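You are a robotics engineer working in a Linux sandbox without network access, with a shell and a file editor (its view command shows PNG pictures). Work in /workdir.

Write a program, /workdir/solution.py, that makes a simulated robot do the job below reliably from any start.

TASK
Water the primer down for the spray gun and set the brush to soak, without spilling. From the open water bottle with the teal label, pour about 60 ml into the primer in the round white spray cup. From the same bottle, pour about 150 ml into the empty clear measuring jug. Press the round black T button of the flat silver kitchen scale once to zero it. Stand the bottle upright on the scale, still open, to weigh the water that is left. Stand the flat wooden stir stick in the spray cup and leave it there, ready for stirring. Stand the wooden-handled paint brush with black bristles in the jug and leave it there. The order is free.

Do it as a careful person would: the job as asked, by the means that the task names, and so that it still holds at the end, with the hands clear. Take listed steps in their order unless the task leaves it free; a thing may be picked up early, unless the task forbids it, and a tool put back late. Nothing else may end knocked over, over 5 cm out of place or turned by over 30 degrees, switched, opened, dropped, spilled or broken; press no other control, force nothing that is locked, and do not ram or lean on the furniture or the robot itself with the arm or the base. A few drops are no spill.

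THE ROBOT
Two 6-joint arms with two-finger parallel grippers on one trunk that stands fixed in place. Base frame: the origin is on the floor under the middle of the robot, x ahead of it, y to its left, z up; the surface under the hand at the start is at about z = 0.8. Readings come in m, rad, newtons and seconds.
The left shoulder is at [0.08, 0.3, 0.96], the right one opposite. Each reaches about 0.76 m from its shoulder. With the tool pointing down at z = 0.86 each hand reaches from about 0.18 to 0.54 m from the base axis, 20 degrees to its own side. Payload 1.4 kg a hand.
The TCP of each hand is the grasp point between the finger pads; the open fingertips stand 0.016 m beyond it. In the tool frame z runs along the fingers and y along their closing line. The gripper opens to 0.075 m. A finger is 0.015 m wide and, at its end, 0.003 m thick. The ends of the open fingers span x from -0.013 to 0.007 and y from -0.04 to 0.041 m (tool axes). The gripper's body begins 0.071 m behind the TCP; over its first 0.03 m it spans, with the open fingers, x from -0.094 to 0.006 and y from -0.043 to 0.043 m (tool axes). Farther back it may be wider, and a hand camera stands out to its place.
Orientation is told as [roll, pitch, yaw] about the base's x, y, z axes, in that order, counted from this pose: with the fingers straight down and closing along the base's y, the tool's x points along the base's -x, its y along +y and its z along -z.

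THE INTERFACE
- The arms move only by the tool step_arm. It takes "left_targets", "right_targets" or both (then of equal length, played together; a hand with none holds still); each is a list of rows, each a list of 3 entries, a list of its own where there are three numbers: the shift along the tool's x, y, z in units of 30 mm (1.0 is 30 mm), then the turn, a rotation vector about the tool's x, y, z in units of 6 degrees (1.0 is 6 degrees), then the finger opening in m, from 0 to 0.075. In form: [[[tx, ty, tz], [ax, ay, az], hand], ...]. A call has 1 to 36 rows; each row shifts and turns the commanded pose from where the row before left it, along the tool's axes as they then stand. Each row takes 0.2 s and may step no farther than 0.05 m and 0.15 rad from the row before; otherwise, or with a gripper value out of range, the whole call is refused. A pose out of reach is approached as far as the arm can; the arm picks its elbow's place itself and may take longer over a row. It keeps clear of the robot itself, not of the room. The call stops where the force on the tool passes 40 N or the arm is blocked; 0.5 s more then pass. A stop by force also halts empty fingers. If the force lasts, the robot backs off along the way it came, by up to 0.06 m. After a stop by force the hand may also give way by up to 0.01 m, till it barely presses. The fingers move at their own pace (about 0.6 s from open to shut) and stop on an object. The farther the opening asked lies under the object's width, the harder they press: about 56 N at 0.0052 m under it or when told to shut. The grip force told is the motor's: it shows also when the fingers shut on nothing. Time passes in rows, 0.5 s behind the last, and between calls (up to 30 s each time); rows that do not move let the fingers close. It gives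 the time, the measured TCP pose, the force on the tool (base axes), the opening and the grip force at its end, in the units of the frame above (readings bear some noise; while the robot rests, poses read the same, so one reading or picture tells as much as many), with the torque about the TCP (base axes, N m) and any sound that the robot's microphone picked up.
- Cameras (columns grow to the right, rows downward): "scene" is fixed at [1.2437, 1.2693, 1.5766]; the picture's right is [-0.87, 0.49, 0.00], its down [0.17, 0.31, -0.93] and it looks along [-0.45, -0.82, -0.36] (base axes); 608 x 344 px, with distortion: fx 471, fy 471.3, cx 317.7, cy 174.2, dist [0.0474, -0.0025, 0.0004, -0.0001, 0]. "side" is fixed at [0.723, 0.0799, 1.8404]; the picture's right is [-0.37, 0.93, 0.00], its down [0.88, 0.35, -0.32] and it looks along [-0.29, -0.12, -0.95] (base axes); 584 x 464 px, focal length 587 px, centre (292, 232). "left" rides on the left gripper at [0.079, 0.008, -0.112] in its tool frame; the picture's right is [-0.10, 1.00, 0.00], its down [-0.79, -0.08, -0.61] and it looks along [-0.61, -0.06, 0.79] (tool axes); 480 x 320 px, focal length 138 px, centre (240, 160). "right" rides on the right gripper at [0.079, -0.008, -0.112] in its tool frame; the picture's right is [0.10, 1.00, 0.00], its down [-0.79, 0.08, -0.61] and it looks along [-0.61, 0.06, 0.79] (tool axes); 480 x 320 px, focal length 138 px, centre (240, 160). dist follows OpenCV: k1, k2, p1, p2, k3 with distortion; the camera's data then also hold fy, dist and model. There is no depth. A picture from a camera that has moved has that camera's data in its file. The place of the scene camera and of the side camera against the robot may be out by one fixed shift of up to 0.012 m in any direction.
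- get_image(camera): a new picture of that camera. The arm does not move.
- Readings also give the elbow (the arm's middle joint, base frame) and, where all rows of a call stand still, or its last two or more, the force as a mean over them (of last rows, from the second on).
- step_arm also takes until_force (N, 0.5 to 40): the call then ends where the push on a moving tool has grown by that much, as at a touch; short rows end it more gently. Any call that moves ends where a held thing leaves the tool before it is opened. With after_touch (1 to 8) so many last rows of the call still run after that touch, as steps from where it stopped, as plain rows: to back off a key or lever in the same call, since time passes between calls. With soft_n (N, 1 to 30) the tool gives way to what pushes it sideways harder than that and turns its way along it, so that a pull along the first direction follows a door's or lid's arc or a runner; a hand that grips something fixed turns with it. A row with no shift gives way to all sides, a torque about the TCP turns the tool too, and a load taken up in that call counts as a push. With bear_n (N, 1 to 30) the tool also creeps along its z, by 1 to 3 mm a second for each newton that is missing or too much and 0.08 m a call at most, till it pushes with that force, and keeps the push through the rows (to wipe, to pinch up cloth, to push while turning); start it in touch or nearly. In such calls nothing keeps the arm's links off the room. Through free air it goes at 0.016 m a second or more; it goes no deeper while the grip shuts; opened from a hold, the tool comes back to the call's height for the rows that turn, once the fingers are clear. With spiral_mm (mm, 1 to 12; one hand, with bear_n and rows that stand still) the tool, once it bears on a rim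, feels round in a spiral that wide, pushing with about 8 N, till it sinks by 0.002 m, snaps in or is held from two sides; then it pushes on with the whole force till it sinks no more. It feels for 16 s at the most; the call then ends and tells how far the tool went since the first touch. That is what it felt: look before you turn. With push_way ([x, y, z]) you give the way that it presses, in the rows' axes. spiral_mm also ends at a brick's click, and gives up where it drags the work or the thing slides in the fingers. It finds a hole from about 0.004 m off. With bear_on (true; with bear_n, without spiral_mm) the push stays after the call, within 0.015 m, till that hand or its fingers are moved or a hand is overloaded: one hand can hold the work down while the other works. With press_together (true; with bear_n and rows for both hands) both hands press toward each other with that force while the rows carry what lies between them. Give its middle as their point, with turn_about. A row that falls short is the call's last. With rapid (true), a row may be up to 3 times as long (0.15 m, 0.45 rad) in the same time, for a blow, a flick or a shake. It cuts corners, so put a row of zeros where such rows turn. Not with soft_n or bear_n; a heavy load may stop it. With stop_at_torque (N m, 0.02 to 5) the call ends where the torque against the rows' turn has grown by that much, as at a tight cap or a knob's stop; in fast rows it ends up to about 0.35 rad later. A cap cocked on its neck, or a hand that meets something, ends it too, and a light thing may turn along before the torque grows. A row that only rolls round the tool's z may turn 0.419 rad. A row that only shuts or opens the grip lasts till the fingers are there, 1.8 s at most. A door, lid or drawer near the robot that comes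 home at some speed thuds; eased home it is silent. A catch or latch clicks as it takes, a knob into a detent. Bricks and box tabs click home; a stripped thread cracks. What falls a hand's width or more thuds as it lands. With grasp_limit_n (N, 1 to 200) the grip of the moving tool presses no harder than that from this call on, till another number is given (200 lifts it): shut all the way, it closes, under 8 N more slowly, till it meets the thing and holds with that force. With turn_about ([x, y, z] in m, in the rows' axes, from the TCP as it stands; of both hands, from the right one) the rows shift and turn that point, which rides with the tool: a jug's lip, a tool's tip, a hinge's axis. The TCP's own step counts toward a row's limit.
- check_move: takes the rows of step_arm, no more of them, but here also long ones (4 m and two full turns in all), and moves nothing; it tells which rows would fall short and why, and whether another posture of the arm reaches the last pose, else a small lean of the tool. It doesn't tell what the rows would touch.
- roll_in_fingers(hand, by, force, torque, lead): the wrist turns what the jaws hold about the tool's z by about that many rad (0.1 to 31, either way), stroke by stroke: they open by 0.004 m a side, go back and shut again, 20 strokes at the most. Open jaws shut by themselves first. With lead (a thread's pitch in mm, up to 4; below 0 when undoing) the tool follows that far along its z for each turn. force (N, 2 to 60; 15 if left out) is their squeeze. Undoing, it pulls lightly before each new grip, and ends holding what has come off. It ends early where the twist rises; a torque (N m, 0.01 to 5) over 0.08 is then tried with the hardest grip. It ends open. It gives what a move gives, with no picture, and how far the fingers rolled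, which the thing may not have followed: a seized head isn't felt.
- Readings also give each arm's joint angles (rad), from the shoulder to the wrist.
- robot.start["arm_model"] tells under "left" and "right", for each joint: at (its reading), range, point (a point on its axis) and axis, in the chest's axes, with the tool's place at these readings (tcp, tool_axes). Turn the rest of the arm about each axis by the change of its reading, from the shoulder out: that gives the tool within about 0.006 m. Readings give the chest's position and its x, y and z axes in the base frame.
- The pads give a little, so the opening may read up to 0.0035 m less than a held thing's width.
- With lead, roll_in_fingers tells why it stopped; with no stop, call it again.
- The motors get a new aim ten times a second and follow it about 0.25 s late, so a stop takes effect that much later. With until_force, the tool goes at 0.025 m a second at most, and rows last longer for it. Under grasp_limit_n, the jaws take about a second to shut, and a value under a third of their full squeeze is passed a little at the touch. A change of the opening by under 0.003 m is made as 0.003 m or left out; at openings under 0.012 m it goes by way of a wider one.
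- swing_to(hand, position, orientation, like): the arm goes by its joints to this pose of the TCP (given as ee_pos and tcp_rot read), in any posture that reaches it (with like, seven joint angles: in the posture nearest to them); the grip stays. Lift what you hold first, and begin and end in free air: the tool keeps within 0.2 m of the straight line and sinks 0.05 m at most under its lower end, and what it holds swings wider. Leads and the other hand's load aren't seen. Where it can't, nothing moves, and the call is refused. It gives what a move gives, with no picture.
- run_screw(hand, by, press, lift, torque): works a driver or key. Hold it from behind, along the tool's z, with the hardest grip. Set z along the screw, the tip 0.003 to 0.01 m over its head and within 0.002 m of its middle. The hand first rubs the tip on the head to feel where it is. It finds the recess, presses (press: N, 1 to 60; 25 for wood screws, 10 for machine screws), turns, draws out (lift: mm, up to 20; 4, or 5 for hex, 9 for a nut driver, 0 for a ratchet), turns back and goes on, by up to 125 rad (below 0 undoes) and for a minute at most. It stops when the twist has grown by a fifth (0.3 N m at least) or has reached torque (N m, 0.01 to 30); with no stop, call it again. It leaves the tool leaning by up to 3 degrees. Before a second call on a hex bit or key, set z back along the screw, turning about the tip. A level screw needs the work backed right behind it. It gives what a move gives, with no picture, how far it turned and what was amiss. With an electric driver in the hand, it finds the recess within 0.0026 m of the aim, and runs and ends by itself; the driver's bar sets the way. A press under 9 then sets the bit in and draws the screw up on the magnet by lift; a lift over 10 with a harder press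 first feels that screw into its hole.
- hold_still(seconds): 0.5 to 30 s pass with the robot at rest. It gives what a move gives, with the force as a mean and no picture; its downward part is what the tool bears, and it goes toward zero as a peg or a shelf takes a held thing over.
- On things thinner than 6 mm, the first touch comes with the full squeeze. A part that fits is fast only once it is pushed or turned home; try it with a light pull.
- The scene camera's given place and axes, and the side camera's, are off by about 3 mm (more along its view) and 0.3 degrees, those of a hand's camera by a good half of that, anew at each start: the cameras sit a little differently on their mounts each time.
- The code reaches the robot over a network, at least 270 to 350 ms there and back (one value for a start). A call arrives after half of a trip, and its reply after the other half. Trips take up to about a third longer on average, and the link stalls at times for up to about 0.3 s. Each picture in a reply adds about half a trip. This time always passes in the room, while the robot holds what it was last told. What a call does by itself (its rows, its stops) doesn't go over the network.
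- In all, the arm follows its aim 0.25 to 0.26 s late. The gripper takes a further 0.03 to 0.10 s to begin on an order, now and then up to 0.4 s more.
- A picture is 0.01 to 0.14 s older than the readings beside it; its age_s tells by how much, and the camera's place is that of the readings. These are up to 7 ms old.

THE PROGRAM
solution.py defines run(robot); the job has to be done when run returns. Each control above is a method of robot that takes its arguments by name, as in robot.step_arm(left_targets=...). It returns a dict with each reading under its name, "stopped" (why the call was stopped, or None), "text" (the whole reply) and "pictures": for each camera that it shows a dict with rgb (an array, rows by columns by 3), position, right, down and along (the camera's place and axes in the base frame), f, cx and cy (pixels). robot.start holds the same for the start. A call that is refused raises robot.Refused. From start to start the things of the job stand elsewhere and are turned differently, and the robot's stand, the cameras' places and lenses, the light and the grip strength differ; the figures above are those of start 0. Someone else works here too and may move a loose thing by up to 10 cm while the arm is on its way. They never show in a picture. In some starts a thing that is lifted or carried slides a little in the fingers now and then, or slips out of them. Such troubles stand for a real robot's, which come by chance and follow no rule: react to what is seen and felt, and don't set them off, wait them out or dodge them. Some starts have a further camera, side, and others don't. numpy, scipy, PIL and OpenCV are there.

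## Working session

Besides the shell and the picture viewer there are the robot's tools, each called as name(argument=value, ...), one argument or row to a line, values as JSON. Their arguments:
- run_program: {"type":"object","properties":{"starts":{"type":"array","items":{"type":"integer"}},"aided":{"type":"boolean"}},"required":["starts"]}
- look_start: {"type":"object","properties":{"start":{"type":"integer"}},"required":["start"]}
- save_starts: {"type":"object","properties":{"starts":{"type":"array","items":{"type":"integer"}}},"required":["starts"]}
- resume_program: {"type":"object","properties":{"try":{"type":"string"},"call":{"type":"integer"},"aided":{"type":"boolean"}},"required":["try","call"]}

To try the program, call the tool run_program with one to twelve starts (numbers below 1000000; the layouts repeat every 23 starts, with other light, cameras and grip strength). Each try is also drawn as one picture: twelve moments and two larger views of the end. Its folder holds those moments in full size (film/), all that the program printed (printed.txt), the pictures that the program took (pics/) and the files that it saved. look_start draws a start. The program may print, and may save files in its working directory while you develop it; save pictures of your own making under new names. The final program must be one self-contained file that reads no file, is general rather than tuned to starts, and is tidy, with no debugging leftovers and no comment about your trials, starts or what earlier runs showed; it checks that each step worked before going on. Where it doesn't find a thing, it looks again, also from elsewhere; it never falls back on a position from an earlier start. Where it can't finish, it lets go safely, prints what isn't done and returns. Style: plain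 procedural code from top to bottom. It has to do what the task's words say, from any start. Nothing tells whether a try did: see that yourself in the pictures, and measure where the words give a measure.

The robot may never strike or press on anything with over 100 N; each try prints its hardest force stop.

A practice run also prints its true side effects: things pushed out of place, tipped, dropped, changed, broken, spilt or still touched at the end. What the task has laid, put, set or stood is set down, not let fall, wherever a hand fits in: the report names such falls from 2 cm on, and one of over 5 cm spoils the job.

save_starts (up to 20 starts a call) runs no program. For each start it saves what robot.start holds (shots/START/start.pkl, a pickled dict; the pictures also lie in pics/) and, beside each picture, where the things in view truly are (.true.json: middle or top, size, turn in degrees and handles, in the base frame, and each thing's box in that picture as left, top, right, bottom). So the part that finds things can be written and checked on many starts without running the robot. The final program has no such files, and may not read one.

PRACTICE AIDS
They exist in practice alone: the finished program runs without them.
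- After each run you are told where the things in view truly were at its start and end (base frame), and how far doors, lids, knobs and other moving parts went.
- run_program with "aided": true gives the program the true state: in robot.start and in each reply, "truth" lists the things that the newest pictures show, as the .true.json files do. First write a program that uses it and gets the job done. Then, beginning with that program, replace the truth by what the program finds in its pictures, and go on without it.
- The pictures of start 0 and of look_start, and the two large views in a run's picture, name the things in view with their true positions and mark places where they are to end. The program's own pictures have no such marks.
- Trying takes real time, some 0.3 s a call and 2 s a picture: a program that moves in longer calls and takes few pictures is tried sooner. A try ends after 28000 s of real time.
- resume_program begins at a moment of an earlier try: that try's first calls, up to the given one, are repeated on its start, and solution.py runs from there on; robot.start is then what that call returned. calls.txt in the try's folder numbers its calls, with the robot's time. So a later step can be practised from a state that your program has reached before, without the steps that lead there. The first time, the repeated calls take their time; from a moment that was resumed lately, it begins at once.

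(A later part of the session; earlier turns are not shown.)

```bash
cd /workdir && cat src/c_see.py src/d_reg.py src/e_find.py
```

```text
# ---------------------------------------------------------------- the things' shapes

# Round things as (height, radius), flat ones as (place along the length, half width).
PROFILE = {
    "bottle": np.array([[0, .025], [.008, .030], [.04, .0305], [.058, .028], [.076, .0305], [.125, .031],
                        [.14, .030], [.155, .0265], [.17, .019], [.181, .0135], [.199, .0135]]),
    "cup": np.array([[0, .048], [.006, .058], [.016, .0635], [.032, .0655], [.055, .0635], [.075, .058],
                     [.092, .050], [.105, .040], [.11, .038], [.119, .038]]),
    "jug": np.array([[0, .047], [.004, .049], [.145, .059]]),
    "stick": np.array([[-.1525, .014], [-.125, .014], [-.09, .0105], [-.055, .014], [.017, .014], [.1525, .014]]),
    "brush": np.array([[-.11, .005], [-.1, .0125], [-.08, .015], [-.06, .013], [-.035, .0095], [-.02, .012],
                       [0, .02], [.014, .0245], [.052, .0255], [.11, .0255]]),
}
ROUND = ("bottle", "cup", "jug")
THICK = {"stick": .0035, "brush": .016, "scale": .018}
LABEL = (.078, .124)
CUP_MOUTH = .031
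DISPLAY, BUTTON, PAN = (0, -.086, .018), (.055, -.086, .020), (0, .018, .018)


def edge(points, look, gap=.006):
    """Probes along a line: place, direction, inward direction, and how the inside differs.

    look weighs (brighter, warmer, greener, any contrast); seen from above, the inside is on the left.
    """
    points = np.asarray(points, float)
    run = np.r_[0, np.cumsum(norm(np.diff(points, axis=0)))]
    knots = np.linspace(0, run[-1], max(2, round(run[-1] / gap)) + 1)
    ends = stack(*(np.interp(knots, run, axis) for axis in points.T))
    way = np.diff(ends, axis=0)
    inward = np.cross(UP, way)
    return np.c_[(ends[1:] + ends[:-1]) / 2, way, inward, np.tile(look, (len(way), 1))]


def ring(radius, z, look, x=0, y=0, arc=(0, 2 * np.pi), gap=.005):
    a = np.linspace(*arc, 60)
    return edge(stack(x + radius * np.cos(a), y + radius * np.sin(a), z), look, gap=gap)


def box(x, y, half_x, half_y, z, look, gap=.006):
    corners = np.array([[-1, -1], [1, -1], [1, 1], [-1, 1], [-1, -1]]) * (half_x, half_y) + (x, y)
    return np.vstack([edge(stack(*corners[i:i + 2].T, z), look, gap=gap) for i in range(4)])


def flanks(profile, z, look):
    """Both long sides of a stretch of a flat thing."""
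    x, half = profile.T
    return np.vstack([edge(stack(x, -half, z), look), edge(stack(x, half, z)[::-1], look)])


def silhouette(profile, eye, low, high, look):
    """The outline of a round thing between two heights, seen from eye in its own frame."""
    z = np.arange(low + .002, high, .004)
    below, radius, above = (np.interp(z + dz, *profile.T) for dz in (-.002, 0, .002))
    slope = (above - below) / .004
    cosine = (radius + slope * (eye[2] - z)) / (np.hypot(*eye[:2]) + 1e-9)
    z, radius, slope, cosine = (v[abs(cosine) < .98] for v in (z, radius, slope, cosine))
    probes = []
    for side in (-1, 1):
        a = np.arctan2(eye[1], eye[0]) + side * np.arccos(cosine)
        place = stack(radius * np.cos(a), radius * np.sin(a), z)
        inward = stack(-np.cos(a), -np.sin(a), slope)
        way = np.cross(inward, place - eye)
        size = .004 / np.sqrt(1 - cosine ** 2) / norm(way)
        probes.append(np.c_[place, way * size[:, None], inward * .004, np.tile(look, (len(z), 1))])
    return np.vstack(probes)


def outline(name, eye=None):
    """The edges of a thing; without an eye, the level ones that show from above."""
    profile = PROFILE.get(name)
    if name == "stick":
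        z, white = THICK[name], (.7, -.3, 0, 0)
        parts = [flanks(profile[:5], z, (.4, 0, 0, .6)), flanks(profile[4:], z, white),
                 edge([(.1525, -.014, z), (.1525, .014, z)], (1.4, -.6, 0, 0), gap=.004),
                 edge([(.017, .014, z), (.017, -.014, z)], (0, -1.5, 0, 0), gap=.004),
                 edge([(-.1525, .014, z), (-.1525, -.014, z)], (.8, 0, 0, 1.2), gap=.004)]
    elif name == "brush":
        z = .011
        parts = [flanks(profile[:8], z, (0, .2, 0, .8)), flanks(profile[7:9], z, (0, -.3, 0, .7)),
                 flanks(profile[8:], z, (-1, 0, 0, 0)),
                 edge([(.11, -.025, z), (.11, .025, z)], (-1, 0, 0, 0)),
                 edge([(.052, .025, z), (.052, -.025, z)], (-1, 0, 0, 0)),
                 edge([(.014, .024, z), (.014, -.024, z)], (0, -1.5, 0, 0))]
    elif name == "scale":
        z = THICK[name]
        sides = box(0, 0, .085, .11, z, (0, 0, 0, .6), gap=.01)
        parts = [sides[(abs(sides[:, 0]) < .07) | (abs(sides[:, 1]) < .095)],
                 box(*DISPLAY[:2], .03, .012, z, (0, 0, 1, 0)),
                 ring(.009, z + .001, (-1.5, 0, 0, 0), *BUTTON[:2], gap=.004)]
    elif name == "cup":
        white = (.5, -.3, 0, .2)
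        parts = [ring(CUP_MOUTH, .119, (-.6, 0, 0, .4))]
        if eye is None:
            parts.append(ring(.0655, .035, white))
        else:
            far = np.arctan2(eye[1], eye[0]) + np.pi
            parts += [silhouette(profile, eye, 0, .119, white), ring(.038, .119, white, arc=(far - 1.4, far + 1.4)),
                      ring(.061, .01, white, arc=(far + 2.2, far + 4.1))]
    elif name == "jug":
        parts = [ring(.059, .145, (-.5, 0, 0, .5)), ring(.046, .003, (.3, 0, 0, .4))]
        if eye is not None:
            parts.append(silhouette(profile, eye, .004, .145, (-.2, 0, 0, .8)))
    else:
        teal, clear = (0, -1.3, .4, .3), (-.2, -.3, 0, .5)
        if eye is None:
            parts = [ring(.031, z, (-.4, -.6, 0, 0)) for z in (.06, .124)] + [ring(.0135, .19, (0, 0, 0, .5))]
        else:
            near = np.arctan2(eye[1], eye[0])
            parts = [silhouette(profile, eye, *LABEL, teal), silhouette(profile, eye, .004, LABEL[0], clear),
                     silhouette(profile, eye, LABEL[1], .199, clear), ring(.0135, .199, (0, 0, 0, .7), gap=.004),
                     ring(.028, .003, clear, arc=(near - 1.4, near + 1.4))]
            for z, way in zip(LABEL, (1, -1)):
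                band = ring(.031, z, teal, arc=(near - 1.2, near + 1.2))
                band[:, 6:9] = (0, 0, .004 * way)
                parts.append(band)
    return np.vstack(parts)


# ---------------------------------------------------------------- pictures

def blur(image, sigma):
    return cv2.GaussianBlur(image, (0, 0), sigma)


def pixels(view, points, T=None):
    """Where points show in a picture; those behind the camera land far outside it."""
    T = view["T"] if T is None else T
    x, y, z = np.moveaxis((points - T[:3, 3]) @ T[:3, :3], -1, 0)
    x, y = x / np.maximum(z, 1e-4), y / np.maximum(z, 1e-4)
    if "dist" in view:
        k1, k2, p1, p2, k3 = view["dist"]
        r2 = np.minimum(x * x + y * y, 2)
        k = 1 + r2 * (k1 + r2 * (k2 + r2 * k3))
        x, y = x * k + 2 * p1 * x * y + p2 * (r2 + 2 * x * x), y * k + p1 * (r2 + 2 * y * y) + 2 * p2 * x * y
    uv = stack(view["f"] * x + view["cx"] - .5, view.get("fy", view["f"]) * y + view["cy"] - .5)
    return np.clip(uv, -9999, 9999)


def sample(image, uv):
    """The image's values at the pixels uv (rows by columns by 2), zero outside it."""
    return cv2.remap(image, np.ascontiguousarray(uv, np.float32), None, cv2.INTER_LINEAR)


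def in_picture(view, uv):
    rows, columns = view["rgb"].shape[:2]
    return (uv[..., 0] > 1) & (uv[..., 0] < columns - 2) & (uv[..., 1] > 1) & (uv[..., 1] < rows - 2)


def contrasts(rgb, sigma=.9):
    """Locally normalised gradients: of brightness, warmth and greenness, and one without sign."""
    r, g, b = np.moveaxis(blur(np.log(rgb.astype(np.float32) + 10), sigma), -1, 0)
    fields, unsigned = [], 0
    for channel, weight in (((r + g + b) / 3, .8), (r - b, .5), (g - (r + b) / 2, 0)):
        gy, gx = np.gradient(channel)
        power = gx * gx + gy * gy
        size = np.sqrt(.6 * power + blur(power, 3) + 2 * np.median(power[power > 0]))
        gx, gy = gx / size, gy / size
        fields += [gx, gy]
        unsigned = unsigned + weight * np.stack([gx * gx - gy * gy, 2 * gx * gy])
    return np.dstack(fields + list(unsigned))


def wanted(normal, look):
    """The weights of the contrast fields for edges with these inward normals and looks."""
    x, y = normal[..., 0], normal[..., 1]
    return np.repeat(look, 2, -1) * stack(x, y, x, y, x, y, x * x - y * y, 2 * x * y)


def hidden(view, points):
    """Which points lie behind a part of the robot."""
    centre, radius = view["robot"][:, :3] - view["T"][:3, 3], view["robot"][:, 3]
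    rays = points - view["T"][:3, 3]
    along = rays @ centre.T / norm(rays)[:, None]
    across = norm(centre) ** 2 - along ** 2
    return ((across < (radius + .002) ** 2) & (along > .03) & (along < norm(rays)[:, None])).any(1)


REACH, GRAIN = 30, .5  # how far and how finely, in pixels, an edge is sought across its line


def edge_scores(view, probes, T, frame):
    """For each visible probe: its score across the edge, its weight, and its motion with frame."""
    if "contrasts" not in view:
        view["contrasts"] = contrasts(view["rgb"])
    place, ahead, inside = (carry(T, probes[:, :3] + d) for d in (0, probes[:, 3:6], probes[:, 6:9]))
    uv = pixels(view, place)
    way = pixels(view, ahead) - uv
    normal = way[:, ::-1] * (1, -1) / (norm(way)[:, None] + 1e-9)
    normal *= np.sign(((pixels(view, inside) - uv) * normal).sum(1))[:, None]
    weight = np.minimum(norm(way) / 4, 1) * (in_picture(view, uv) & ~hidden(view, place))
    nudged = pixels(view, carry(frame @ twist(1e-4 * np.eye(6)) @ inv(frame), place))
    motion = ((nudged - uv) * normal).sum(-1).T / 1e-4
    across = uv[:, None] + np.arange(-REACH, REACH + GRAIN, GRAIN)[:, None] * normal[:, None]
    fields = np.dstack([sample(view["contrasts"][..., i:i + 4].copy(), across) for i in (0, 4)])
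    score = (fields * wanted(normal, probes[:, 9:])[:, None]).sum(-1) * weight[:, None]
    seen = weight > 0
    return score[seen], (weight * abs(probes[:, 9:]).sum(1))[seen], motion[seen]


def fit(views, name, guess, spread, frame=None):
    """Move a thing from its guessed pose till its edges lie on those in the views.

    spread is how far the guess may be off, as shifts and turns of frame (the thing's own by default).
    Gives the pose, how well the edges match (up to about 1), and how much of them was in view.
    """
    frame = guess if frame is None else frame
    spread, rng = np.asarray(spread, float), np.random.default_rng(0)
    best, width = np.zeros(6), np.eye(6)
    for _ in range(3):
        moved = frame @ twist(best * spread)
        T = moved @ inv(frame) @ guess
        parts = [edge_scores(v, outline(name, (inv(T) @ v["T"])[:3, 3]), T, moved) for v in views]
        score, weight, motion = (np.concatenate(p) for p in zip(*parts))
        if weight.sum() < 3:
            return guess, 0.0, 0.0
        motion, origin, index = motion * spread / GRAIN, best, np.arange(len(score))
        for _ in range(4):
            tries = np.vstack([best, rng.multivariate_normal(best, width, 1500)])
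            offsets = (tries - origin) @ motion.T
            smooth = gaussian_filter1d(score, max(.5, .15 * np.median(offsets.std(0))), axis=1)
            column = np.clip(offsets + REACH / GRAIN, 0, score.shape[1] - 1.001)
            low, part = column.astype(int), column % 1
            match = (smooth[index, low] * (1 - part) + smooth[index, low + 1] * part).sum(1)
            order = np.argsort((tries ** 2).sum(1) / 2 - match)
            best = tries[order[:5]].mean(0)
            away = tries[order[:60]] - best
            width = away.T @ away / len(away) + 1e-5 * np.eye(6)
    return frame @ twist(best * spread) @ inv(frame) @ guess, match[order[0]] / weight.sum(), weight.sum()


CELL = .002
BENCH = stack(*np.meshgrid(np.arange(.16, 1.04, CELL), np.arange(-.66, .7, CELL)), TABLE)


def candidates(view, name, count):
    """The likeliest poses of a thing anywhere on the bench, from one picture."""
    probes, margin, maps = outline(name), 80, {}
    levels = {}
    for z in np.unique(probes[:, 2].round(2)):
        uv = pixels(view, BENCH + (0, 0, z))
        seen = cv2.erode(in_picture(view, uv).astype(np.uint8), np.ones((7, 7)))
        fields = contrasts(sample(view["rgb"], uv), 1.2) * seen[..., None]
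        levels[z] = np.pad(fields, ((margin, margin), (margin, margin), (0, 0)))
    yaws = np.zeros(1) if name in ROUND else np.arange(0, 360, 2.5) * DEG
    rows, columns = BENCH.shape[:2]
    total = np.zeros((len(yaws),) + BENCH[::2, ::2].shape[:2], np.float32)
    for k, yaw in enumerate(yaws):
        cells = (carry(turn(z=yaw), probes[:, :3]) / CELL).round().astype(int) + margin
        ways = ((np.arctan2(probes[:, 7], probes[:, 6]) + yaw) / (20 * DEG)).round() % 18
        for probe, (column, row, _), way in zip(probes, cells, ways):
            key = (probe[2].round(2), way, *probe[9:])
            if key not in maps:
                normal = np.array([np.cos(way * 20 * DEG), np.sin(way * 20 * DEG)])
                maps[key] = levels[key[0]] @ wanted(normal, probe[9:]).astype(np.float32)
            total[k] += maps[key][row:row + rows:2, column:column + columns:2]
    best, poses = total.max(0), []
    for _ in range(count):
        row, column = np.unravel_index(best.argmax(), best.shape)
        poses.append(shift(*BENCH[2 * row, 2 * column]) @ turn(z=yaws[total[:, row, column].argmax()]))
        best[max(row - 4, 0):row + 5, max(column - 4, 0):column + 5] = -1e9
    return poses


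def on_bench(name, size):
    """The spread of a thing that lies or stands level."""
    return (size, size, 0, 0, 0, 0 if name in ROUND else 6 * size)




# ---------------------------------------------------------------- setting the cameras right

def view_of(camera, picture):
    """A picture with its camera's corrected pose and the robot as it stands."""
    T = shift(*picture["position"])
    T[:3, :3] = Rotation.from_matrix(stack(picture["right"], picture["down"], picture["along"])).as_matrix()
    correction = tool(camera) @ inv(reading(camera)) if camera in HANDS else S["fixed"][camera]
    robot = np.vstack([body(hand, tool(hand), opening(hand)) for hand in HANDS])
    return {**picture, "T": correction @ T, "robot": robot}


def look(camera):
    return view_of(camera, S["robot"].get_image(camera=camera)["pictures"][camera])


def flatten(view, T):
    """The bench's brightness as a camera at T shows it, and where that is of use."""
    grey = view["rgb"].astype(np.float32).mean(2)
    if "plain" not in view:
        rows, columns = np.mgrid[2:len(grey):4, 2:len(grey.T):4]
        far = 3 * stack((columns - view["cx"]) / view["f"], (rows - view["cy"]) / view["f"], 1)
        free = ~hidden(view, carry(view["T"], far.reshape(-1, 3))).reshape(rows.shape)
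        free = cv2.erode(cv2.resize(free.astype(np.uint8), grey.shape[::-1]), np.ones((9, 9)))
        lit = (grey > np.median(grey) / 3) & (grey < 252)
        view["plain"] = cv2.erode(free * lit, np.ones((3, 3)), borderValue=0)
    uv, depth = pixels(view, BENCH, T), (BENCH - T[:3, 3]) @ T[:3, 2]
    sharp = depth ** 2 < .008 * view["f"] * (T[2, 3] - TABLE)
    return sample(blur(np.log(grey + 8), .5), uv), (sample(view["plain"], uv) * sharp).astype(np.float32)


def pattern(brightness, use, sigma):
    """The bench's grain at one scale, evened out for contrast."""
    def mean(image, width):
        return blur(image * use, width) / (blur(use, width) + 1e-4)
    band = mean(brightness, sigma) - mean(brightness, 3 * sigma)
    return np.clip(band / np.sqrt(mean(band ** 2, 5 * sigma) + .006 ** 2), -1.6, 1.6) * use


def register(view, pivot, reach, swing):
    """The correction that lays a picture's bench on the reference picture's, and how well it does.

    The camera may be shifted by about reach and turned about pivot by about swing.
    """
    rng, spread = np.random.default_rng(0), np.repeat([reach, swing], 3)
    best, match = np.zeros(6), 0.0

    def correction(d):
        return shift(*pivot) @ twist(d * spread) @ shift(*-pivot)

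    for sigma in (3, 2, 1.2):
        T = correction(best) @ view["T"]
        brightness, use = flatten(view, T)
        shared = np.flatnonzero(use * S["bench"][1])
        if len(shared) < 1500:
            return np.eye(4), 0.0
        odds = 1 / norm(BENCH.reshape(-1, 3)[shared] - T[:3, 3])
        chosen = rng.choice(shared, min(len(shared) // 2, 8000), replace=False, p=odds / odds.sum())
        points, seen = BENCH.reshape(-1, 3)[chosen], pattern(brightness, use, sigma)
        known = pattern(*S["bench"], sigma).ravel()[chosen]

        def shown(d, count=None):
            rays = carry(T @ inv(correction(d) @ view["T"]), points[:count]) - T[:3, 3]
            spots = T[:2, 3] + rays[..., :2] * (TABLE - T[2, 3]) / np.minimum(rays[..., 2:], -1e-3)
            return sample(seen, (spots - BENCH[0, 0, :2]) / CELL)

        starts, results = best[None], []
        if sigma == 3:
            starts = rng.normal(0, .7, (3000, 6))
            starts = starts[np.argsort(shown(starts, 700) @ -known[:700])[:6]]
        nudge = np.diag(np.repeat([.0005, .002], 3) / spread)
        for d in starts:
            for _ in range(10):
                values = shown(d + np.vstack([np.zeros(6), nudge, -nudge]))
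                miss, slope = values[0] - known, (values[1:7] - values[7:]) / (2 * nudge.diagonal()[:, None])
                weighted = slope * (values[0] != 0) / (1 + (miss / .7) ** 2) ** 2 * .12 / sigma ** 2
                d = d - np.linalg.solve(weighted @ slope.T + np.eye(6), 1.5 * weighted @ miss + d)
            results.append((values[0] @ known / (norm(values[0]) * norm(known) + 1e-9), d))
        match, best = max(results, key=lambda result: result[0])
    return correction(best), match


def calibrate(hand, view, read):
    """Learn from a hand's picture of the bench how the tool lies against its reading, read."""
    arm = S[hand]
    T = arm["offset"] @ read @ arm["skew"]
    correction, match = register(view, T[:3, 3], .008, .025 if arm["sure"] else .07)
    if match > .17:
        T, view["T"] = correction @ T, correction @ view["T"]
        view["robot"] = placed(correction, view["robot"])
        arm["offset"], arm["sure"] = shift(*T[:3, 3] - read[:3, 3]), True
        arm["skew"] = inv(arm["offset"] @ read) @ T
    return match > .17


# ---------------------------------------------------------------- finding the things

SURE = {"bottle": .3, "cup": .36, "jug": .22, "scale": .45, "stick": .6, "brush": .42}  # least match


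def fixed_views():
    return [look(camera) for camera in S["fixed"]]


def seek(views, name):
    """Search the whole bench for a thing; gives its pose and match."""
    found = (None, 0.0)
    for view in views:
        for guess in candidates(view, name, 3):
            pose, match, seen = fit(views, name, guess, on_bench(name, .005))
            if seen > 30 and match > found[1]:
                found = (pose, match)
        if found[1] > SURE[name]:
            break
    return found


def survey(views):
    """Bring the places of the things that stand about up to date; gives those that have moved."""
    moved = []
    for name in SURE:
        if name in S["done"] or holder(name):
            continue
        known, match = S["things"].get(name), 0.0
        if known is not None:
            pose, match, seen = fit(views, name, known, on_bench(name, .004))
            if seen < 40:
                continue
        if match < SURE[name]:
            pose, match = seek(views, name)
        if match >= SURE[name]:
            S["things"][name] = pose
            if known is None or norm(pose[:3, 3] - known[:3, 3]) > .015:
                moved.append(name)
    return moved


def holder(name):
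    return next((hand for hand in HANDS if S[hand]["holds"] == name), None)


def numeral(text):
    """How the scale's display shows a number of grams, at a quarter of a millimetre a pixel."""
    image, font = Image.new("L", (432, 168)), ImageFont.load_default(150)
    places = np.r_[90 * np.arange(len(text)), 90 * len(text) + 50]
    for sign, x in zip(text + "g", places - places[-1] / 2):
        ImageDraw.Draw(image).text((216 + x, 121), sign, fill=255, font=font, anchor="ms")
    return -blur(np.array(image, np.float32), 8)[::2, ::2]


def read_display(view, scale):
    """How well each number of grams matches the display of the scale at this pose."""
    x, y = np.meshgrid(np.arange(-.04, .04, .00025), np.arange(.018, -.018, -.00025))
    grey = sample(view["rgb"], pixels(view, carry(scale, stack(x, y, 0) + DISPLAY))).mean(2).astype(np.float32)
    grey /= blur(cv2.dilate(grey, np.ones((25, 25))), 6) + 1
    return np.array([cv2.matchTemplate(grey, numeral(str(grams)), cv2.TM_CCOEFF_NORMED).max()
                     for grams in range(560)])
```

```bash
cd /workdir && cat src/f_plan.py src/g_task.py dev/tail.py
```

```text
# ---------------------------------------------------------------- keeping clear

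def distance_table(profile):
    """The distance from a round thing, for each millimetre of radius and height."""
    radius, z = np.mgrid[:300, :400] / 1000
    inside = (z <= profile[-1, 0]) & (radius <= np.interp(z, *profile.T))
    return (distance_transform_edt(~inside) - distance_transform_edt(inside)) / 1000


TABLES = {name: distance_table(PROFILE[name]) for name in ROUND}
COLLAR = distance_table(np.array([[.135, .098], [.137, .07], [.145, .07]]))  # where the jug's handle may be
HALF = {"scale": (.085, .11), "stick": (.1525, .014), "brush": (.11, .0255)}


def room(name, spheres, table=None):
    """How far the nearest of some spheres stays from a thing."""
    x, y, z = np.moveaxis(carry(inv(S["things"][name]), spheres[..., :3]), -1, 0)
    if name in ROUND:
        table = TABLES[name] if table is None else table
        gaps = table[np.minimum(1000 * np.hypot(x, y), 299).astype(int), np.clip(1000 * z, 0, 399).astype(int)]
    else:
        middle = THICK[name] / 2
        gaps = norm(np.maximum(stack(abs(x) - HALF[name][0], abs(y) - HALF[name][1], abs(z - middle) - middle), 0))
    return (gaps - spheres[..., 3]).min(-1)


def filling(name):
    """Spheres that fill a thing that can be carried."""
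    place, radius = PROFILE[name].T
    along = np.linspace(place[0] + .7 * radius[0], place[-1] - .7 * radius[-1], 12)
    size = np.interp(along, place, radius)
    return stack(0, 0, along, size) if name in ROUND else stack(along, 0, THICK[name] / 2, size)


FORBIDDEN = 100


def crowding(spare):
    """A cost that is zero above 1 and forbidding below 0."""
    return np.maximum(1 - spare, 0) ** 2 + FORBIDDEN * (spare < 0) * (1 - spare)


def nearness(spheres, skip):
    """The cost of spheres that come near the bench or the things on it, other than those in skip."""
    gaps = [room(name, spheres) for name in S["things"] if name not in skip]
    if "bench" not in skip:
        gaps.append((spheres[..., 2] - spheres[..., 3]).min(-1) - TABLE)
    cost = 4 * crowding((np.array(gaps) - .002) / .03).sum(0)
    if "jug" in S["things"] and "jug" not in skip:
        cost = cost + 2 * np.maximum(1 - room("jug", spheres, COLLAR) / .02, 0) ** 2
    return cost


def risk(hand, T, gap, skip=(), load=None):
    """The cost of tool poses: joints near their limits, the arm or its load (spheres) near things."""
    q, spheres = angles(hand, T), body(hand, T, gap)
    if load is not None:
        spheres = np.concatenate([spheres, placed(T, load)], -2)
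    spare = np.minimum(q - LOW, HIGH - q) / (.15, .15, .5, .15, .15, .15)
    return crowding(spare).sum(-1) + nearness(spheres, skip)


def cheapest(cost, *ranges, count=250):
    """The values within their ranges that cost least, by a narrowing random search, and that cost."""
    rng, (low, high) = np.random.default_rng(0), np.transpose(ranges)
    tries = np.vstack([(low + high) / 2, rng.uniform(low, high, (2 * count, len(low)))])
    for width in (.15, .1, .06, .035, .02, 0):
        costs = cost(*tries.T)
        elite = tries[np.argsort(costs)[:8]]
        tries = elite[np.arange(count) % 8] + rng.normal(size=(count, len(low))) * width * (high - low)
        tries = np.vstack([elite[:1], np.clip(tries, low, high)])
    return elite[0], costs.min()


def plan(what, cost, *ranges, **options):
    values, least = cheapest(cost, *ranges, **options)
    if least >= FORBIDDEN:
        raise Trouble("no room to " + what)
    return values


def load_of(hand):
    """The spheres of what a hand holds, in the tool's frame."""
    return placed(S[hand]["grip"], filling(S[hand]["holds"])) if S[hand]["holds"] else None


def tilt_of(T):
    return np.arccos(np.clip(T[..., 2, 2], -1, 1))


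def travel(hand, goal, gap=None):
    """Go through free air to a pose, bending the way round what stands in it."""
    arm = S[hand]
    start, end, part = arm["q"], angles(hand, goal), np.linspace(0, 1, 21)[:, None]
    waves = np.sin(np.pi * part * (1, 2, 3)) / (1, 2, 4)

    def ways(*bends):
        return start + part * (end - start) + waves @ stack(*bends).reshape(-1, 3, 6)

    def cost(*bends):
        T = tool(hand, ways(*bends))
        total = risk(hand, T[:, 1:-1], arm["gap"], (arm["holds"],), load_of(hand)).sum(1)
        if arm["holds"] == "bottle":
            tilt = tilt_of(T @ arm["grip"])
            total += crowding((np.maximum(tilt[:, 0], tilt[:, -1]) - tilt.max(1)) / .1 + 1)
        return total + (stack(*bends) ** 2).sum(-1)

    bends = np.zeros(18)
    if cost(*bends[:, None])[0] > .3:
        bends = plan("move the arm", cost, *18 * [(-.6, .6)], count=120)
    follow(hand, paced(hand, ways(*bends)[0], .025 if arm["holds"] else .04), gap)


def park(hand):
    """Take a hand out of the cameras' way."""
    arm, side = S[hand], 1 if hand == "left" else -1
    if arm["holds"]:
        travel(hand, shift(.45, side * .45, 1.1) @ aim(side * .4, .2))
    else:
        travel(hand, shift(.29, side * .45, 1.05) @ aim(side * .6, 1.0))
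    command = arm["command"]
    S["last"] = S["robot"].swing_to(
        hand=hand, position=command[:3, 3].tolist(), like=list(S["last"][hand + "_joint angles"]),
        orientation=Rotation.from_matrix((command @ DOWN)[:3, :3]).as_euler("xyz").tolist())


# ---------------------------------------------------------------- looking before acting

CLOSE = {"bottle": .25, "scale": .4, "stick": .4, "brush": .35}  # least match in a hand's picture


def arrive(hand, pose, gap=None):
    """Go to a pose in free air, and make sure that nothing was moved meanwhile."""
    travel(hand, pose, gap)
    views = fixed_views()
    moved = survey(views)
    if moved:
        raise Trouble(f"the {moved[0]} has been moved")
    return views


def sight(hand, name):
    """Take a thing's place from the camera of the hand that is about to touch it."""
    view, known = look(hand), S["things"][name]
    if name == "bottle":
        middle = known @ shift(z=.1)
        pose, match, _ = fit([view], name, known, (.006, .006, .004, .025, .025, 0), middle)
        pose = shift(*(pose @ shift(z=.1))[:3, 3] - middle[:3, 3]) @ known
    else:
        calibrate(hand, view, reading(hand))
        pose, match, _ = fit([view], name, known, on_bench(name, .004))
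    if match < CLOSE[name]:
        raise Trouble(f"the {name} is not where it was")
    S["things"][name] = pose


def check_hold(hand):
    """Make sure that the hand still has its thing, and see how that lies in the fingers now."""
    arm = S[hand]
    name, T = arm["holds"], tool(hand)
    match = 0
    if opening(hand) > .012:
        spread = (.005, .001, .003, 0, .07, 0) if name == "bottle" else (.006, .002, .003, .06, .08, .04)
        frame = T if name == "bottle" else T @ shift(z=TIP)
        pose, match, _ = fit([look(hand)], name, T @ arm["grip"], spread, frame)
    if match < CLOSE[name] and opening(hand) < arm["width"] - .004:
        arm.update(holds=None, load=0.0)
        raise Trouble(f"the {name} has slipped out")
    if match >= CLOSE[name]:
        arm["grip"] = inv(T) @ pose


def shut(hand, name, force, widths):
    """Close the fingers on a thing and make sure that they have it."""
    stay(hand, 1, gap=0, grasp_limit_n=force)
    if not widths[0] < opening(hand) < widths[1]:
        stay(hand, 1, gap=WIDE)
        raise Trouble(f"the fingers missed the {name}")
    S[hand].update(holds=name, grip=inv(tool(hand)) @ S["things"][name], width=opening(hand))


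def let_go(hand, gap):
    arm = S[hand]
    stay(hand, 5, load=0.0)
    S["things"][arm["holds"]] = tool(hand) @ arm["grip"]
    stay(hand, 1, gap=gap)
    arm["holds"] = None


# ---------------------------------------------------------------- the scale

def zero_scale():
    hand = "left"

    def touch(yaw, pitch):
        button = carry(S["things"]["scale"], [BUTTON])[0]
        return shift(*button) @ aim(yaw, pitch) @ shift(x=-.004, z=-TIP)

    def cost(yaw, pitch):
        T = touch(yaw, pitch)
        return risk(hand, T, 0, ("scale", "bench")) + risk(hand, shift(z=.07) @ T, 0) + .1 * yaw ** 2

    way = plan("press the button", cost, (-1.5, 1.5), (1.3, 1.42))
    arrive(hand, shift(z=.07) @ touch(*way), 0)
    for height in (.025, .008):
        sight(hand, "scale")
        glide(hand, shift(z=height) @ touch(*way))
    look(hand)
    for depth in (.004, .001, -.002, -.005, -.008, -.012, -.016):
        glide(hand, shift(z=depth) @ touch(*way))
        if "click" in S["last"]["text"] or "beep" in S["last"]["text"]:
            break
    look(hand)
    glide(hand, shift(z=.06) @ touch(*way))
    look(hand)


def read_scale():
    """The grams that the scale shows, seen from close above."""
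    hand = "left"

    def pose(yaw, pitch, distance):
        display = carry(S["things"]["scale"], [DISPLAY])[0]
        return shift(*display) @ aim(yaw, pitch) @ turn(y=-.1) @ shift(z=-distance) @ turn(y=.1) @ shift(-.079, 0, .112)

    def cost(yaw, pitch, distance):
        return risk(hand, pose(yaw, pitch, distance), S[hand]["gap"]) + 40 * distance - pitch + .1 * yaw ** 2

    travel(hand, pose(*plan("see the display", cost, (-1.7, 1.7), (.9, 1.57), (.14, .25))))
    view = look(hand)
    scale, match, _ = fit([view], "scale", S["things"]["scale"], (.006, .006, .004, .025, .025, .04), tool(hand))
    matches = read_display(view, scale)
    return int(matches.argmax())


# ---------------------------------------------------------------- the bottle

def take_bottle():
    hand = "left"
    on_scale = S["things"]["bottle"][2, 3] > TABLE + .009

    def grasp(yaw, pitch, height):
        foot = S["things"]["bottle"][:3, 3]
        return shift(foot[0], foot[1], foot[2] + height) @ aim(yaw, pitch) @ shift(z=.006)

    def cost(*way):
        T = grasp(*way)
        return (risk(hand, T, WIDE, ("bottle",)) + risk(hand, shift(z=.06) @ T, WIDE, ("bottle",))
                + risk(hand, T @ shift(z=-.06), WIDE, ("bottle",)) + risk(hand, shift(z=.03) @ T @ shift(z=-.11), WIDE))

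    ranges = ((.22, .22), (.09, .09)) if on_scale else ((0, .28), (.085, .12))
    way = plan("take the bottle", cost, (-1.4, 1.2), *ranges)
    arrive(hand, shift(z=.03) @ grasp(*way) @ shift(z=-.11), WIDE)
    sight(hand, "bottle")
    glide(hand, grasp(*way) @ shift(z=-.06))
    sight(hand, "bottle")
    glide(hand, grasp(*way))
    S["things"]["bottle"] = shift(*S["things"]["bottle"][:3, 3]) @ turn(z=way[0])
    shut(hand, "bottle", 12, (.048, .066))
    stay(hand, 5, load=.0098 * S.get("grams", 360))
    glide(hand, shift(z=.06) @ target(hand))
    check_hold(hand)


def stand_bottle():
    """Stand the held bottle on the scale's pan and draw the hand back."""
    hand, arm = "left", S["left"]

    def stand(yaw):
        return shift(*carry(S["things"]["scale"], [PAN])[0]) @ turn(z=yaw) @ inv(arm["grip"])

    def cost(yaw):
        T, skip = stand(yaw), ("bottle",)
        return (risk(hand, T, WIDE, skip) + risk(hand, T @ shift(z=-.08), WIDE, skip)
                + risk(hand, shift(z=.045) @ T, WIDE, skip, load_of(hand)))

    yaw, = plan("stand the bottle on the scale", cost, (-1.4, 1.2))
    arrive(hand, shift(z=.045) @ stand(yaw))
    check_hold(hand)
    glide(hand, shift(z=-.002) @ stand(yaw), .008)
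    let_go(hand, WIDE)
    foot = S["things"]["bottle"][:3, 3]
    S["things"]["bottle"] = shift(foot[0], foot[1], TABLE + PAN[2])
    glide(hand, target(hand) @ shift(z=-.08))


LIP, MOUTH, EMPTY = .011, .199, 20  # the opening's radius and height, and the bare bottle's grams


def capacity(tilt):
    """The millilitres that stay in the bottle at a tilt."""
    z = np.arange(.0015, MOUTH, .001)
    radius = np.interp(z, *PROFILE["bottle"].T) - .0008
    level = np.clip((LIP - (MOUTH - z) / np.tan(tilt)) / radius, -1, 1)
    return (radius ** 2 * (np.arccos(level) - level * np.sqrt(1 - level ** 2))).sum() * 1000


def tilt_for(volume):
    tilts = np.arange(100, 20, -.5) * DEG
    return np.interp(volume, [capacity(tilt) for tilt in tilts], tilts)


def pour(vessel, first, last):
    """Tip the held bottle over a vessel, from the tilt first to the tilt last, and back."""
    hand, arm = "left", S["left"]

    def tipped(tilt, toward, spin, height, rise):
        lip = shift(z=PROFILE[vessel][-1, 0] + height + rise * (last - tilt)) @ turn(z=toward) @ shift(x=-.008)
        bottle = lip @ turn(y=tilt) @ shift(x=-LIP, z=-MOUTH) @ turn(z=np.pi / 2 + spin)
        return shift(*S["things"][vessel][:3, 3]) @ bottle @ inv(arm["grip"])

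    def cost(toward, spin, height, rise):
        T = tipped(np.linspace(first, last, 4)[:, None], toward, spin, height, rise)
        return risk(hand, T, .056, ("bottle",), load_of(hand)).mean(0) + 60 * height + 10 * rise + 3 * spin ** 2

    way = plan("pour", cost, (-2.9, -.8), (-.7, .1), (.03, .1), (0, .15))
    views = arrive(hand, tipped(first, *way))
    check_hold(hand)
    glide(hand, tipped(first, *way))
    tilts = np.linspace(first, last, 20)
    follow(hand, angles(hand, tipped(tilts[1:], *way)))
    look("scene")
    S["last"] = S["robot"].hold_still(seconds=8)
    look("scene"), look("side"), look(hand)
    follow(hand, angles(hand, tipped(tilts[-2::-2], *way)))


def share_water():
    while True:
        if not holder("bottle"):
            take_bottle()
        stand_bottle()
        grams = read_scale()
        if S.get("pouring"):
            S["poured"][S["pouring"]] += S["grams"] - grams
        S["grams"], S["pouring"] = grams, None
        if not S["script"]:
            return
        vessel, amount = S["script"].pop(0)
        take_bottle()
        if "base" not in S:
            S["base"] = grams - EMPTY
        S["pouring"] = vessel
        pour(vessel, tilt_for(grams - EMPTY) - 15 * DEG, tilt_for(S["base"] - amount))


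# ---------------------------------------------------------------- the stick and the brush

def pinch(place, slant):
    """The tool in the frame of a flat thing, with its camera towards the working end."""
    return shift(x=place) @ turn(x=np.pi) @ turn(y=slant) @ shift(z=-TIP)


def gap_for(name, place):
    return 2 * max(np.interp(place + np.array([-.01, 0, .01]), *PROFILE[name].T)) + .016


def standing(name, vessel, yaw, lean):
    """A flat thing on its working end in a vessel, leaning towards yaw."""
    floor = shift(*S["things"][vessel][:3, 3] + .004 * UP) @ turn(z=yaw) @ shift(x=-.004)
    return floor @ aim(0, lean) @ turn(x=np.pi) @ shift(x=-HALF[name][0], z=-THICK[name] / 2)


def pick_cost(hand, name, lying, place, slant):
    T, gap = lying @ pinch(place, slant), gap_for(name, np.mean(place))
    return risk(hand, T, gap, (name, "bench")) + risk(hand, T @ shift(z=-.05), gap, (name,))


def stand_cost(hand, name, vessel, hold, yaw, lean):
    T = standing(name, vessel, yaw, lean) @ hold
    return sum(risk(hand, pose, WIDE, (name,))
               for pose in (T, shift(z=PROFILE[vessel][-1, 0] + .03) @ T, shift(z=.03) @ T @ shift(z=-.06)))


def pick(hand, name, place, slant):
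    """Take a flat thing off the bench by its edges."""
    def above(height):
        return S["things"][name] @ pinch(place, slant) @ shift(z=-height)

    gap = gap_for(name, place)
    arrive(hand, shift(z=.03) @ above(.05), gap)
    sight(hand, name)
    glide(hand, above(.03))
    sight(hand, name)
    glide(hand, above(-.004), .01)
    shut(hand, name, 40, (gap - .028, gap - .008))
    glide(hand, target(hand) @ shift(z=-.05), .01)
    check_hold(hand)


PLACES = {"stick": (-.12, 0), "brush": (-.085, -.065)}
SLANTS = {"stick": (-.08, .08), "brush": (-.1, .35)}
LEANS = {"stick": (.05, .14), "brush": (.1, .25)}


def turn_brush(hand):
    """Lay the brush so that the hand has room at its handle."""
    name, place = "brush", .033

    def laid(yaw, forward, aside):
        return shift(forward, aside) @ S["things"][name] @ shift(x=place) @ turn(z=yaw) @ shift(x=-place)

    def cost(slant, *move):
        lying = laid(*move)
        return (pick_cost(hand, name, S["things"][name], place, slant) + pick_cost(hand, name, lying, place, slant)
                + pick_cost(hand, name, lying, -.078, .2) + nearness(placed(lying, filling(name)), (name, "bench"))
                + slant ** 2 + move[0] ** 2 + 100 * (move[1] ** 2 + move[2] ** 2))

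    slant, *move = plan("turn the brush", cost, (-.45, .1), (-1, 1), (0, .05), (-.08, .08))
    pick(hand, name, place, slant)
    down = laid(*move) @ inv(S[hand]["grip"])
    glide(hand, down @ shift(z=-.04))
    glide(hand, shift(z=-.003) @ down, .01)
    let_go(hand, gap_for(name, place))
    S["things"][name] = laid(0, 0, 0)
    glide(hand, target(hand) @ shift(z=-.06))


def stand_in(name, vessel):
    """Stand a flat thing in a vessel, working end down."""
    def choose():
        options = []
        for hand in HANDS:
            def cost(place, slant, yaw, lean):
                return (pick_cost(hand, name, S["things"][name], place, slant) + slant ** 2 + 30 * place ** 2
                        + stand_cost(hand, name, vessel, pinch(place, slant), yaw, lean))
            way, least = cheapest(cost, PLACES[name], SLANTS[name], (-1.5, 1.5), LEANS[name])
            options.append((least, hand, way[0], way[1]))
        return min(options)

    if not holder(name):
        least, hand, place, slant = choose()
        if name == "brush" and least > 2:
            turn_brush("right")
            least, hand, place, slant = choose()
        if least >= FORBIDDEN:
            raise Trouble(f"no room to take the {name}")
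        pick(hand, name, place, slant)
    hand = holder(name)
    arm, depth = S[hand], PROFILE[vessel][-1, 0]
    way = plan(f"stand the {name}", lambda yaw, lean: stand_cost(hand, name, vessel, inv(arm["grip"]), yaw, lean),
               (-1.5, 1.5), LEANS[name])

    def inside(height):
        return shift(z=height) @ standing(name, vessel, *way) @ inv(arm["grip"])

    views = arrive(hand, inside(depth + .03))
    check_hold(hand)
    fit(views, name, tool(hand) @ arm["grip"], (.004, .004, .004, .025, .025, .025), tool(hand))
    glide(hand, inside(depth + .02))
    glide(hand, inside(-.006), .01)
    fixed_views()
    let_go(hand, WIDE)
    glide(hand, shift(z=.03) @ target(hand) @ shift(z=-.06))
    S["done"].add(name)
    park(hand)
    fixed_views()


# ---------------------------------------------------------------- the job

def begin(robot):
    """Take the hands out of the way, set the cameras right and find the things."""
    cameras = [camera for camera in ("side", "scene") if camera in robot.start["pictures"]]
    S.clear()
    S.update(robot=robot, last=robot.start, fixed=dict.fromkeys(cameras, np.eye(4)), things={}, done=set(),
             poured={"jug": 0, "cup": 0}, script=[("jug", 70), ("jug", 150), ("cup", 180), ("cup", 210)])
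    for hand in HANDS:
        S[hand] = dict(offset=np.eye(4), skew=np.eye(4), sure=False, way=np.zeros(6), gap=WIDE,
                       holds=None, grip=np.eye(4), load=0.0)
        adopt(hand)
    first = {hand: (view_of(hand, robot.start["pictures"][hand]), reading(hand)) for hand in HANDS}
    for hand in HANDS:
        glide(hand, shift(z=.1) @ target(hand), .03)
        park(hand)
    views = fixed_views()
    S["bench"] = flatten(views[0], views[0]["T"])
    for camera, view in zip(cameras[1:], views[1:]):
        correction, match = register(view, view["T"][:3, 3], .008, .006)
        if match > .17:
            S["fixed"][camera], view["T"] = correction, correction @ view["T"]
    for hand in HANDS:
        calibrate(hand, *first[hand])
    survey(views)


def run(robot):
    begin(robot)
    zero_scale()
    share_water()
    park("left")
    stand_in("brush", "jug")
    stand_in("stick", "cup")


# ================= development logging only =================
import pickle as _pk, os as _os, time as _time, traceback as _tb, copy as _copy
_NAME={'bottle':'water bottle','cup':'spray cup','jug':'measuring jug','scale':'kitchen scale','stick':'stir stick','brush':'paint brush'}
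_L=[];_TR={};_O=open('out.txt','w');_T0=_time.time();_D=[0]
np.set_printoptions(linewidth=200,suppress=True,precision=3)
def _say(*a): print(' '*_D[0]+' '.join(str(x) for x in a),file=_O,flush=True)
def _snap(): return _copy.deepcopy({k:v for k,v in S.items() if k not in('robot','bench','last')})
class _Robot:
    Refused=Exception
    def __init__(s,r):
        s.r=r;s.Refused=r.Refused;s.start=r.start
        if _os.path.exists('/workdir/dev/noside'): s.start={**r.start,'pictures':{k:v for k,v in r.start['pictures'].items() if k!='side'}}
        s.note('start',{},r.start)
    def note(s,k,kw,r):
        for t in r.get('truth',[]): _TR[t['name']]=t
        _L.append({**r,'tag':k,'kw':{a:b for a,b in kw.items() if 'targets' not in a},'S':_snap(),'read':{a:b for a,b in S.get('last',r).items() if a not in('pictures','truth')},'tr':dict(_TR)})
        x=[l for l in r['text'].split('\n') if l and not l.startswith(('t:','left_','right_','chest','left joints allow','right joints allow','taken'))]
        if x and k!='start': _say('!',len(_L)-1,x)
        return r
    def __getattr__(s,k): return lambda **kw:s.note(k,kw,getattr(s.r,k)(**kw))
def _mm(v): return (np.asarray(v)*1e3).round().astype(int)
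def _wrap(name,after=None,indent=False):
    f=globals()[name]
    def g(*a,**k):
        if indent: _say(f'> {name}',*[x if isinstance(x,str) else round(x,3) for x in a if isinstance(x,(str,float))],f'#{len(_L)} t={S.get("last",{}).get("t")} real={_time.time()-_T0:.0f}');_D[0]+=1
        try: r=f(*a,**k)
        except Trouble as e:
            if indent: _say('TROUBLE',e)
            raise
        finally:
            if indent: _D[0]-=1
        if after: after(r,*a,**k)
        return r
    globals()[name]=g
def _cen(name,P): return carry(P,[(0,0,{'bottle':.1,'cup':.06,'jug':.073}.get(name) or THICK[name]/2)])[0]
def _fit(r,views,name,guess,spread,frame=None):
    if _Q: _Q[-1].append((name,r));return
    o=f'fit {name} {"+".join(str(v["cam"]) for v in views)} q={r[1]:.2f} w={r[2]:.0f} moved {_mm(_cen(name,r[0])-_cen(name,guess))} {(untwist(inv(guess)@r[0])[3:]/DEG).round(1)}'
    t=_TR.get(_NAME[name])
    if t: o+=f' | vs truth {_mm(_cen(name,r[0])-t["centre"])} tilt {tilt_of(r[0])/DEG:.1f}/{t["tilt"]}'
    _say(o)
_Q=[]
_wrap('fit',_fit)
_survey=survey
def survey(views):
    _Q.append([])
    try: r=_survey(views)
    finally: F=_Q.pop()
    o='survey'
    for n in SURE:
        f=[x[1] for x in F if x[0]==n]
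        if f:
            o+=f' {n[:3]} {f[0][1]:.2f}/{f[0][2]:.0f}'+(f'>{max(x[1] for x in f):.2f}' if len(f)>1 else '')
            t=_TR.get(_NAME[n])
            if t and n in S['things'] and n!='jug': o+=str(_mm(_cen(n,S['things'][n])-t['centre'])[:2])
    _say(o,r or '');return r
def _v(r,camera,picture): r['cam']=f'{camera}{len(_L)-1}'
_wrap('view_of',_v)
_wrap('calibrate',lambda r,h,*a:_say('cal',h,r,_mm(S[h]['offset'][:3,3]),(untwist(S[h]['skew'])[3:]/DEG).round(1),f'q={_R[0]:.2f}'))
_R=[0]
_wrap('register',lambda r,*a:_R.__setitem__(0,r[1]))
_wrap('cheapest',lambda r,*a,**k:_say('plan',r[0].round(3) if len(r[0])<9 else 'bent',f'cost {r[1]:.2f}'))
def _fol(r,h,path,*a,**k):
    e=tool(h)@inv(target(h))
    _say(f'  {h[0]} #{len(_L)-1} n={len(path)} at',target(h)[:3,3].round(3),'err',_mm(tool(h)[:3,3]-target(h)[:3,3]),(untwist(e)[3:]/DEG).round(1),'op',opening(h),S['last'][h+'_gripper_force'],'F',S['last'][h+'_contact_force'])
_wrap('follow',_fol)
_wrap('read_display',lambda r,*a:_say('display',[(int(i),round(float(r[i]),3)) for i in np.argsort(-r)[:4]]))
for _n in ('begin','zero_scale','read_scale','take_bottle','stand_bottle','pour','pick','turn_brush','stand_in','park','recover','seek'):
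    if _n in globals(): _wrap(_n,indent=_n!='seek')
_run=run
def run(robot):
    try: _run(_Robot(robot))
    except Exception: _say(_tb.format_exc());print(_tb.format_exc()[-300:])
    finally:
        _say('END',S.get('poured'),S.get('grams'),'t',S['last']['t'],'real',round(_time.time()-_T0),'calls',len(_L));print(S.get('poured'),S.get('grams'))
        _pk.dump(_L,open('log.pkl','wb'))
```

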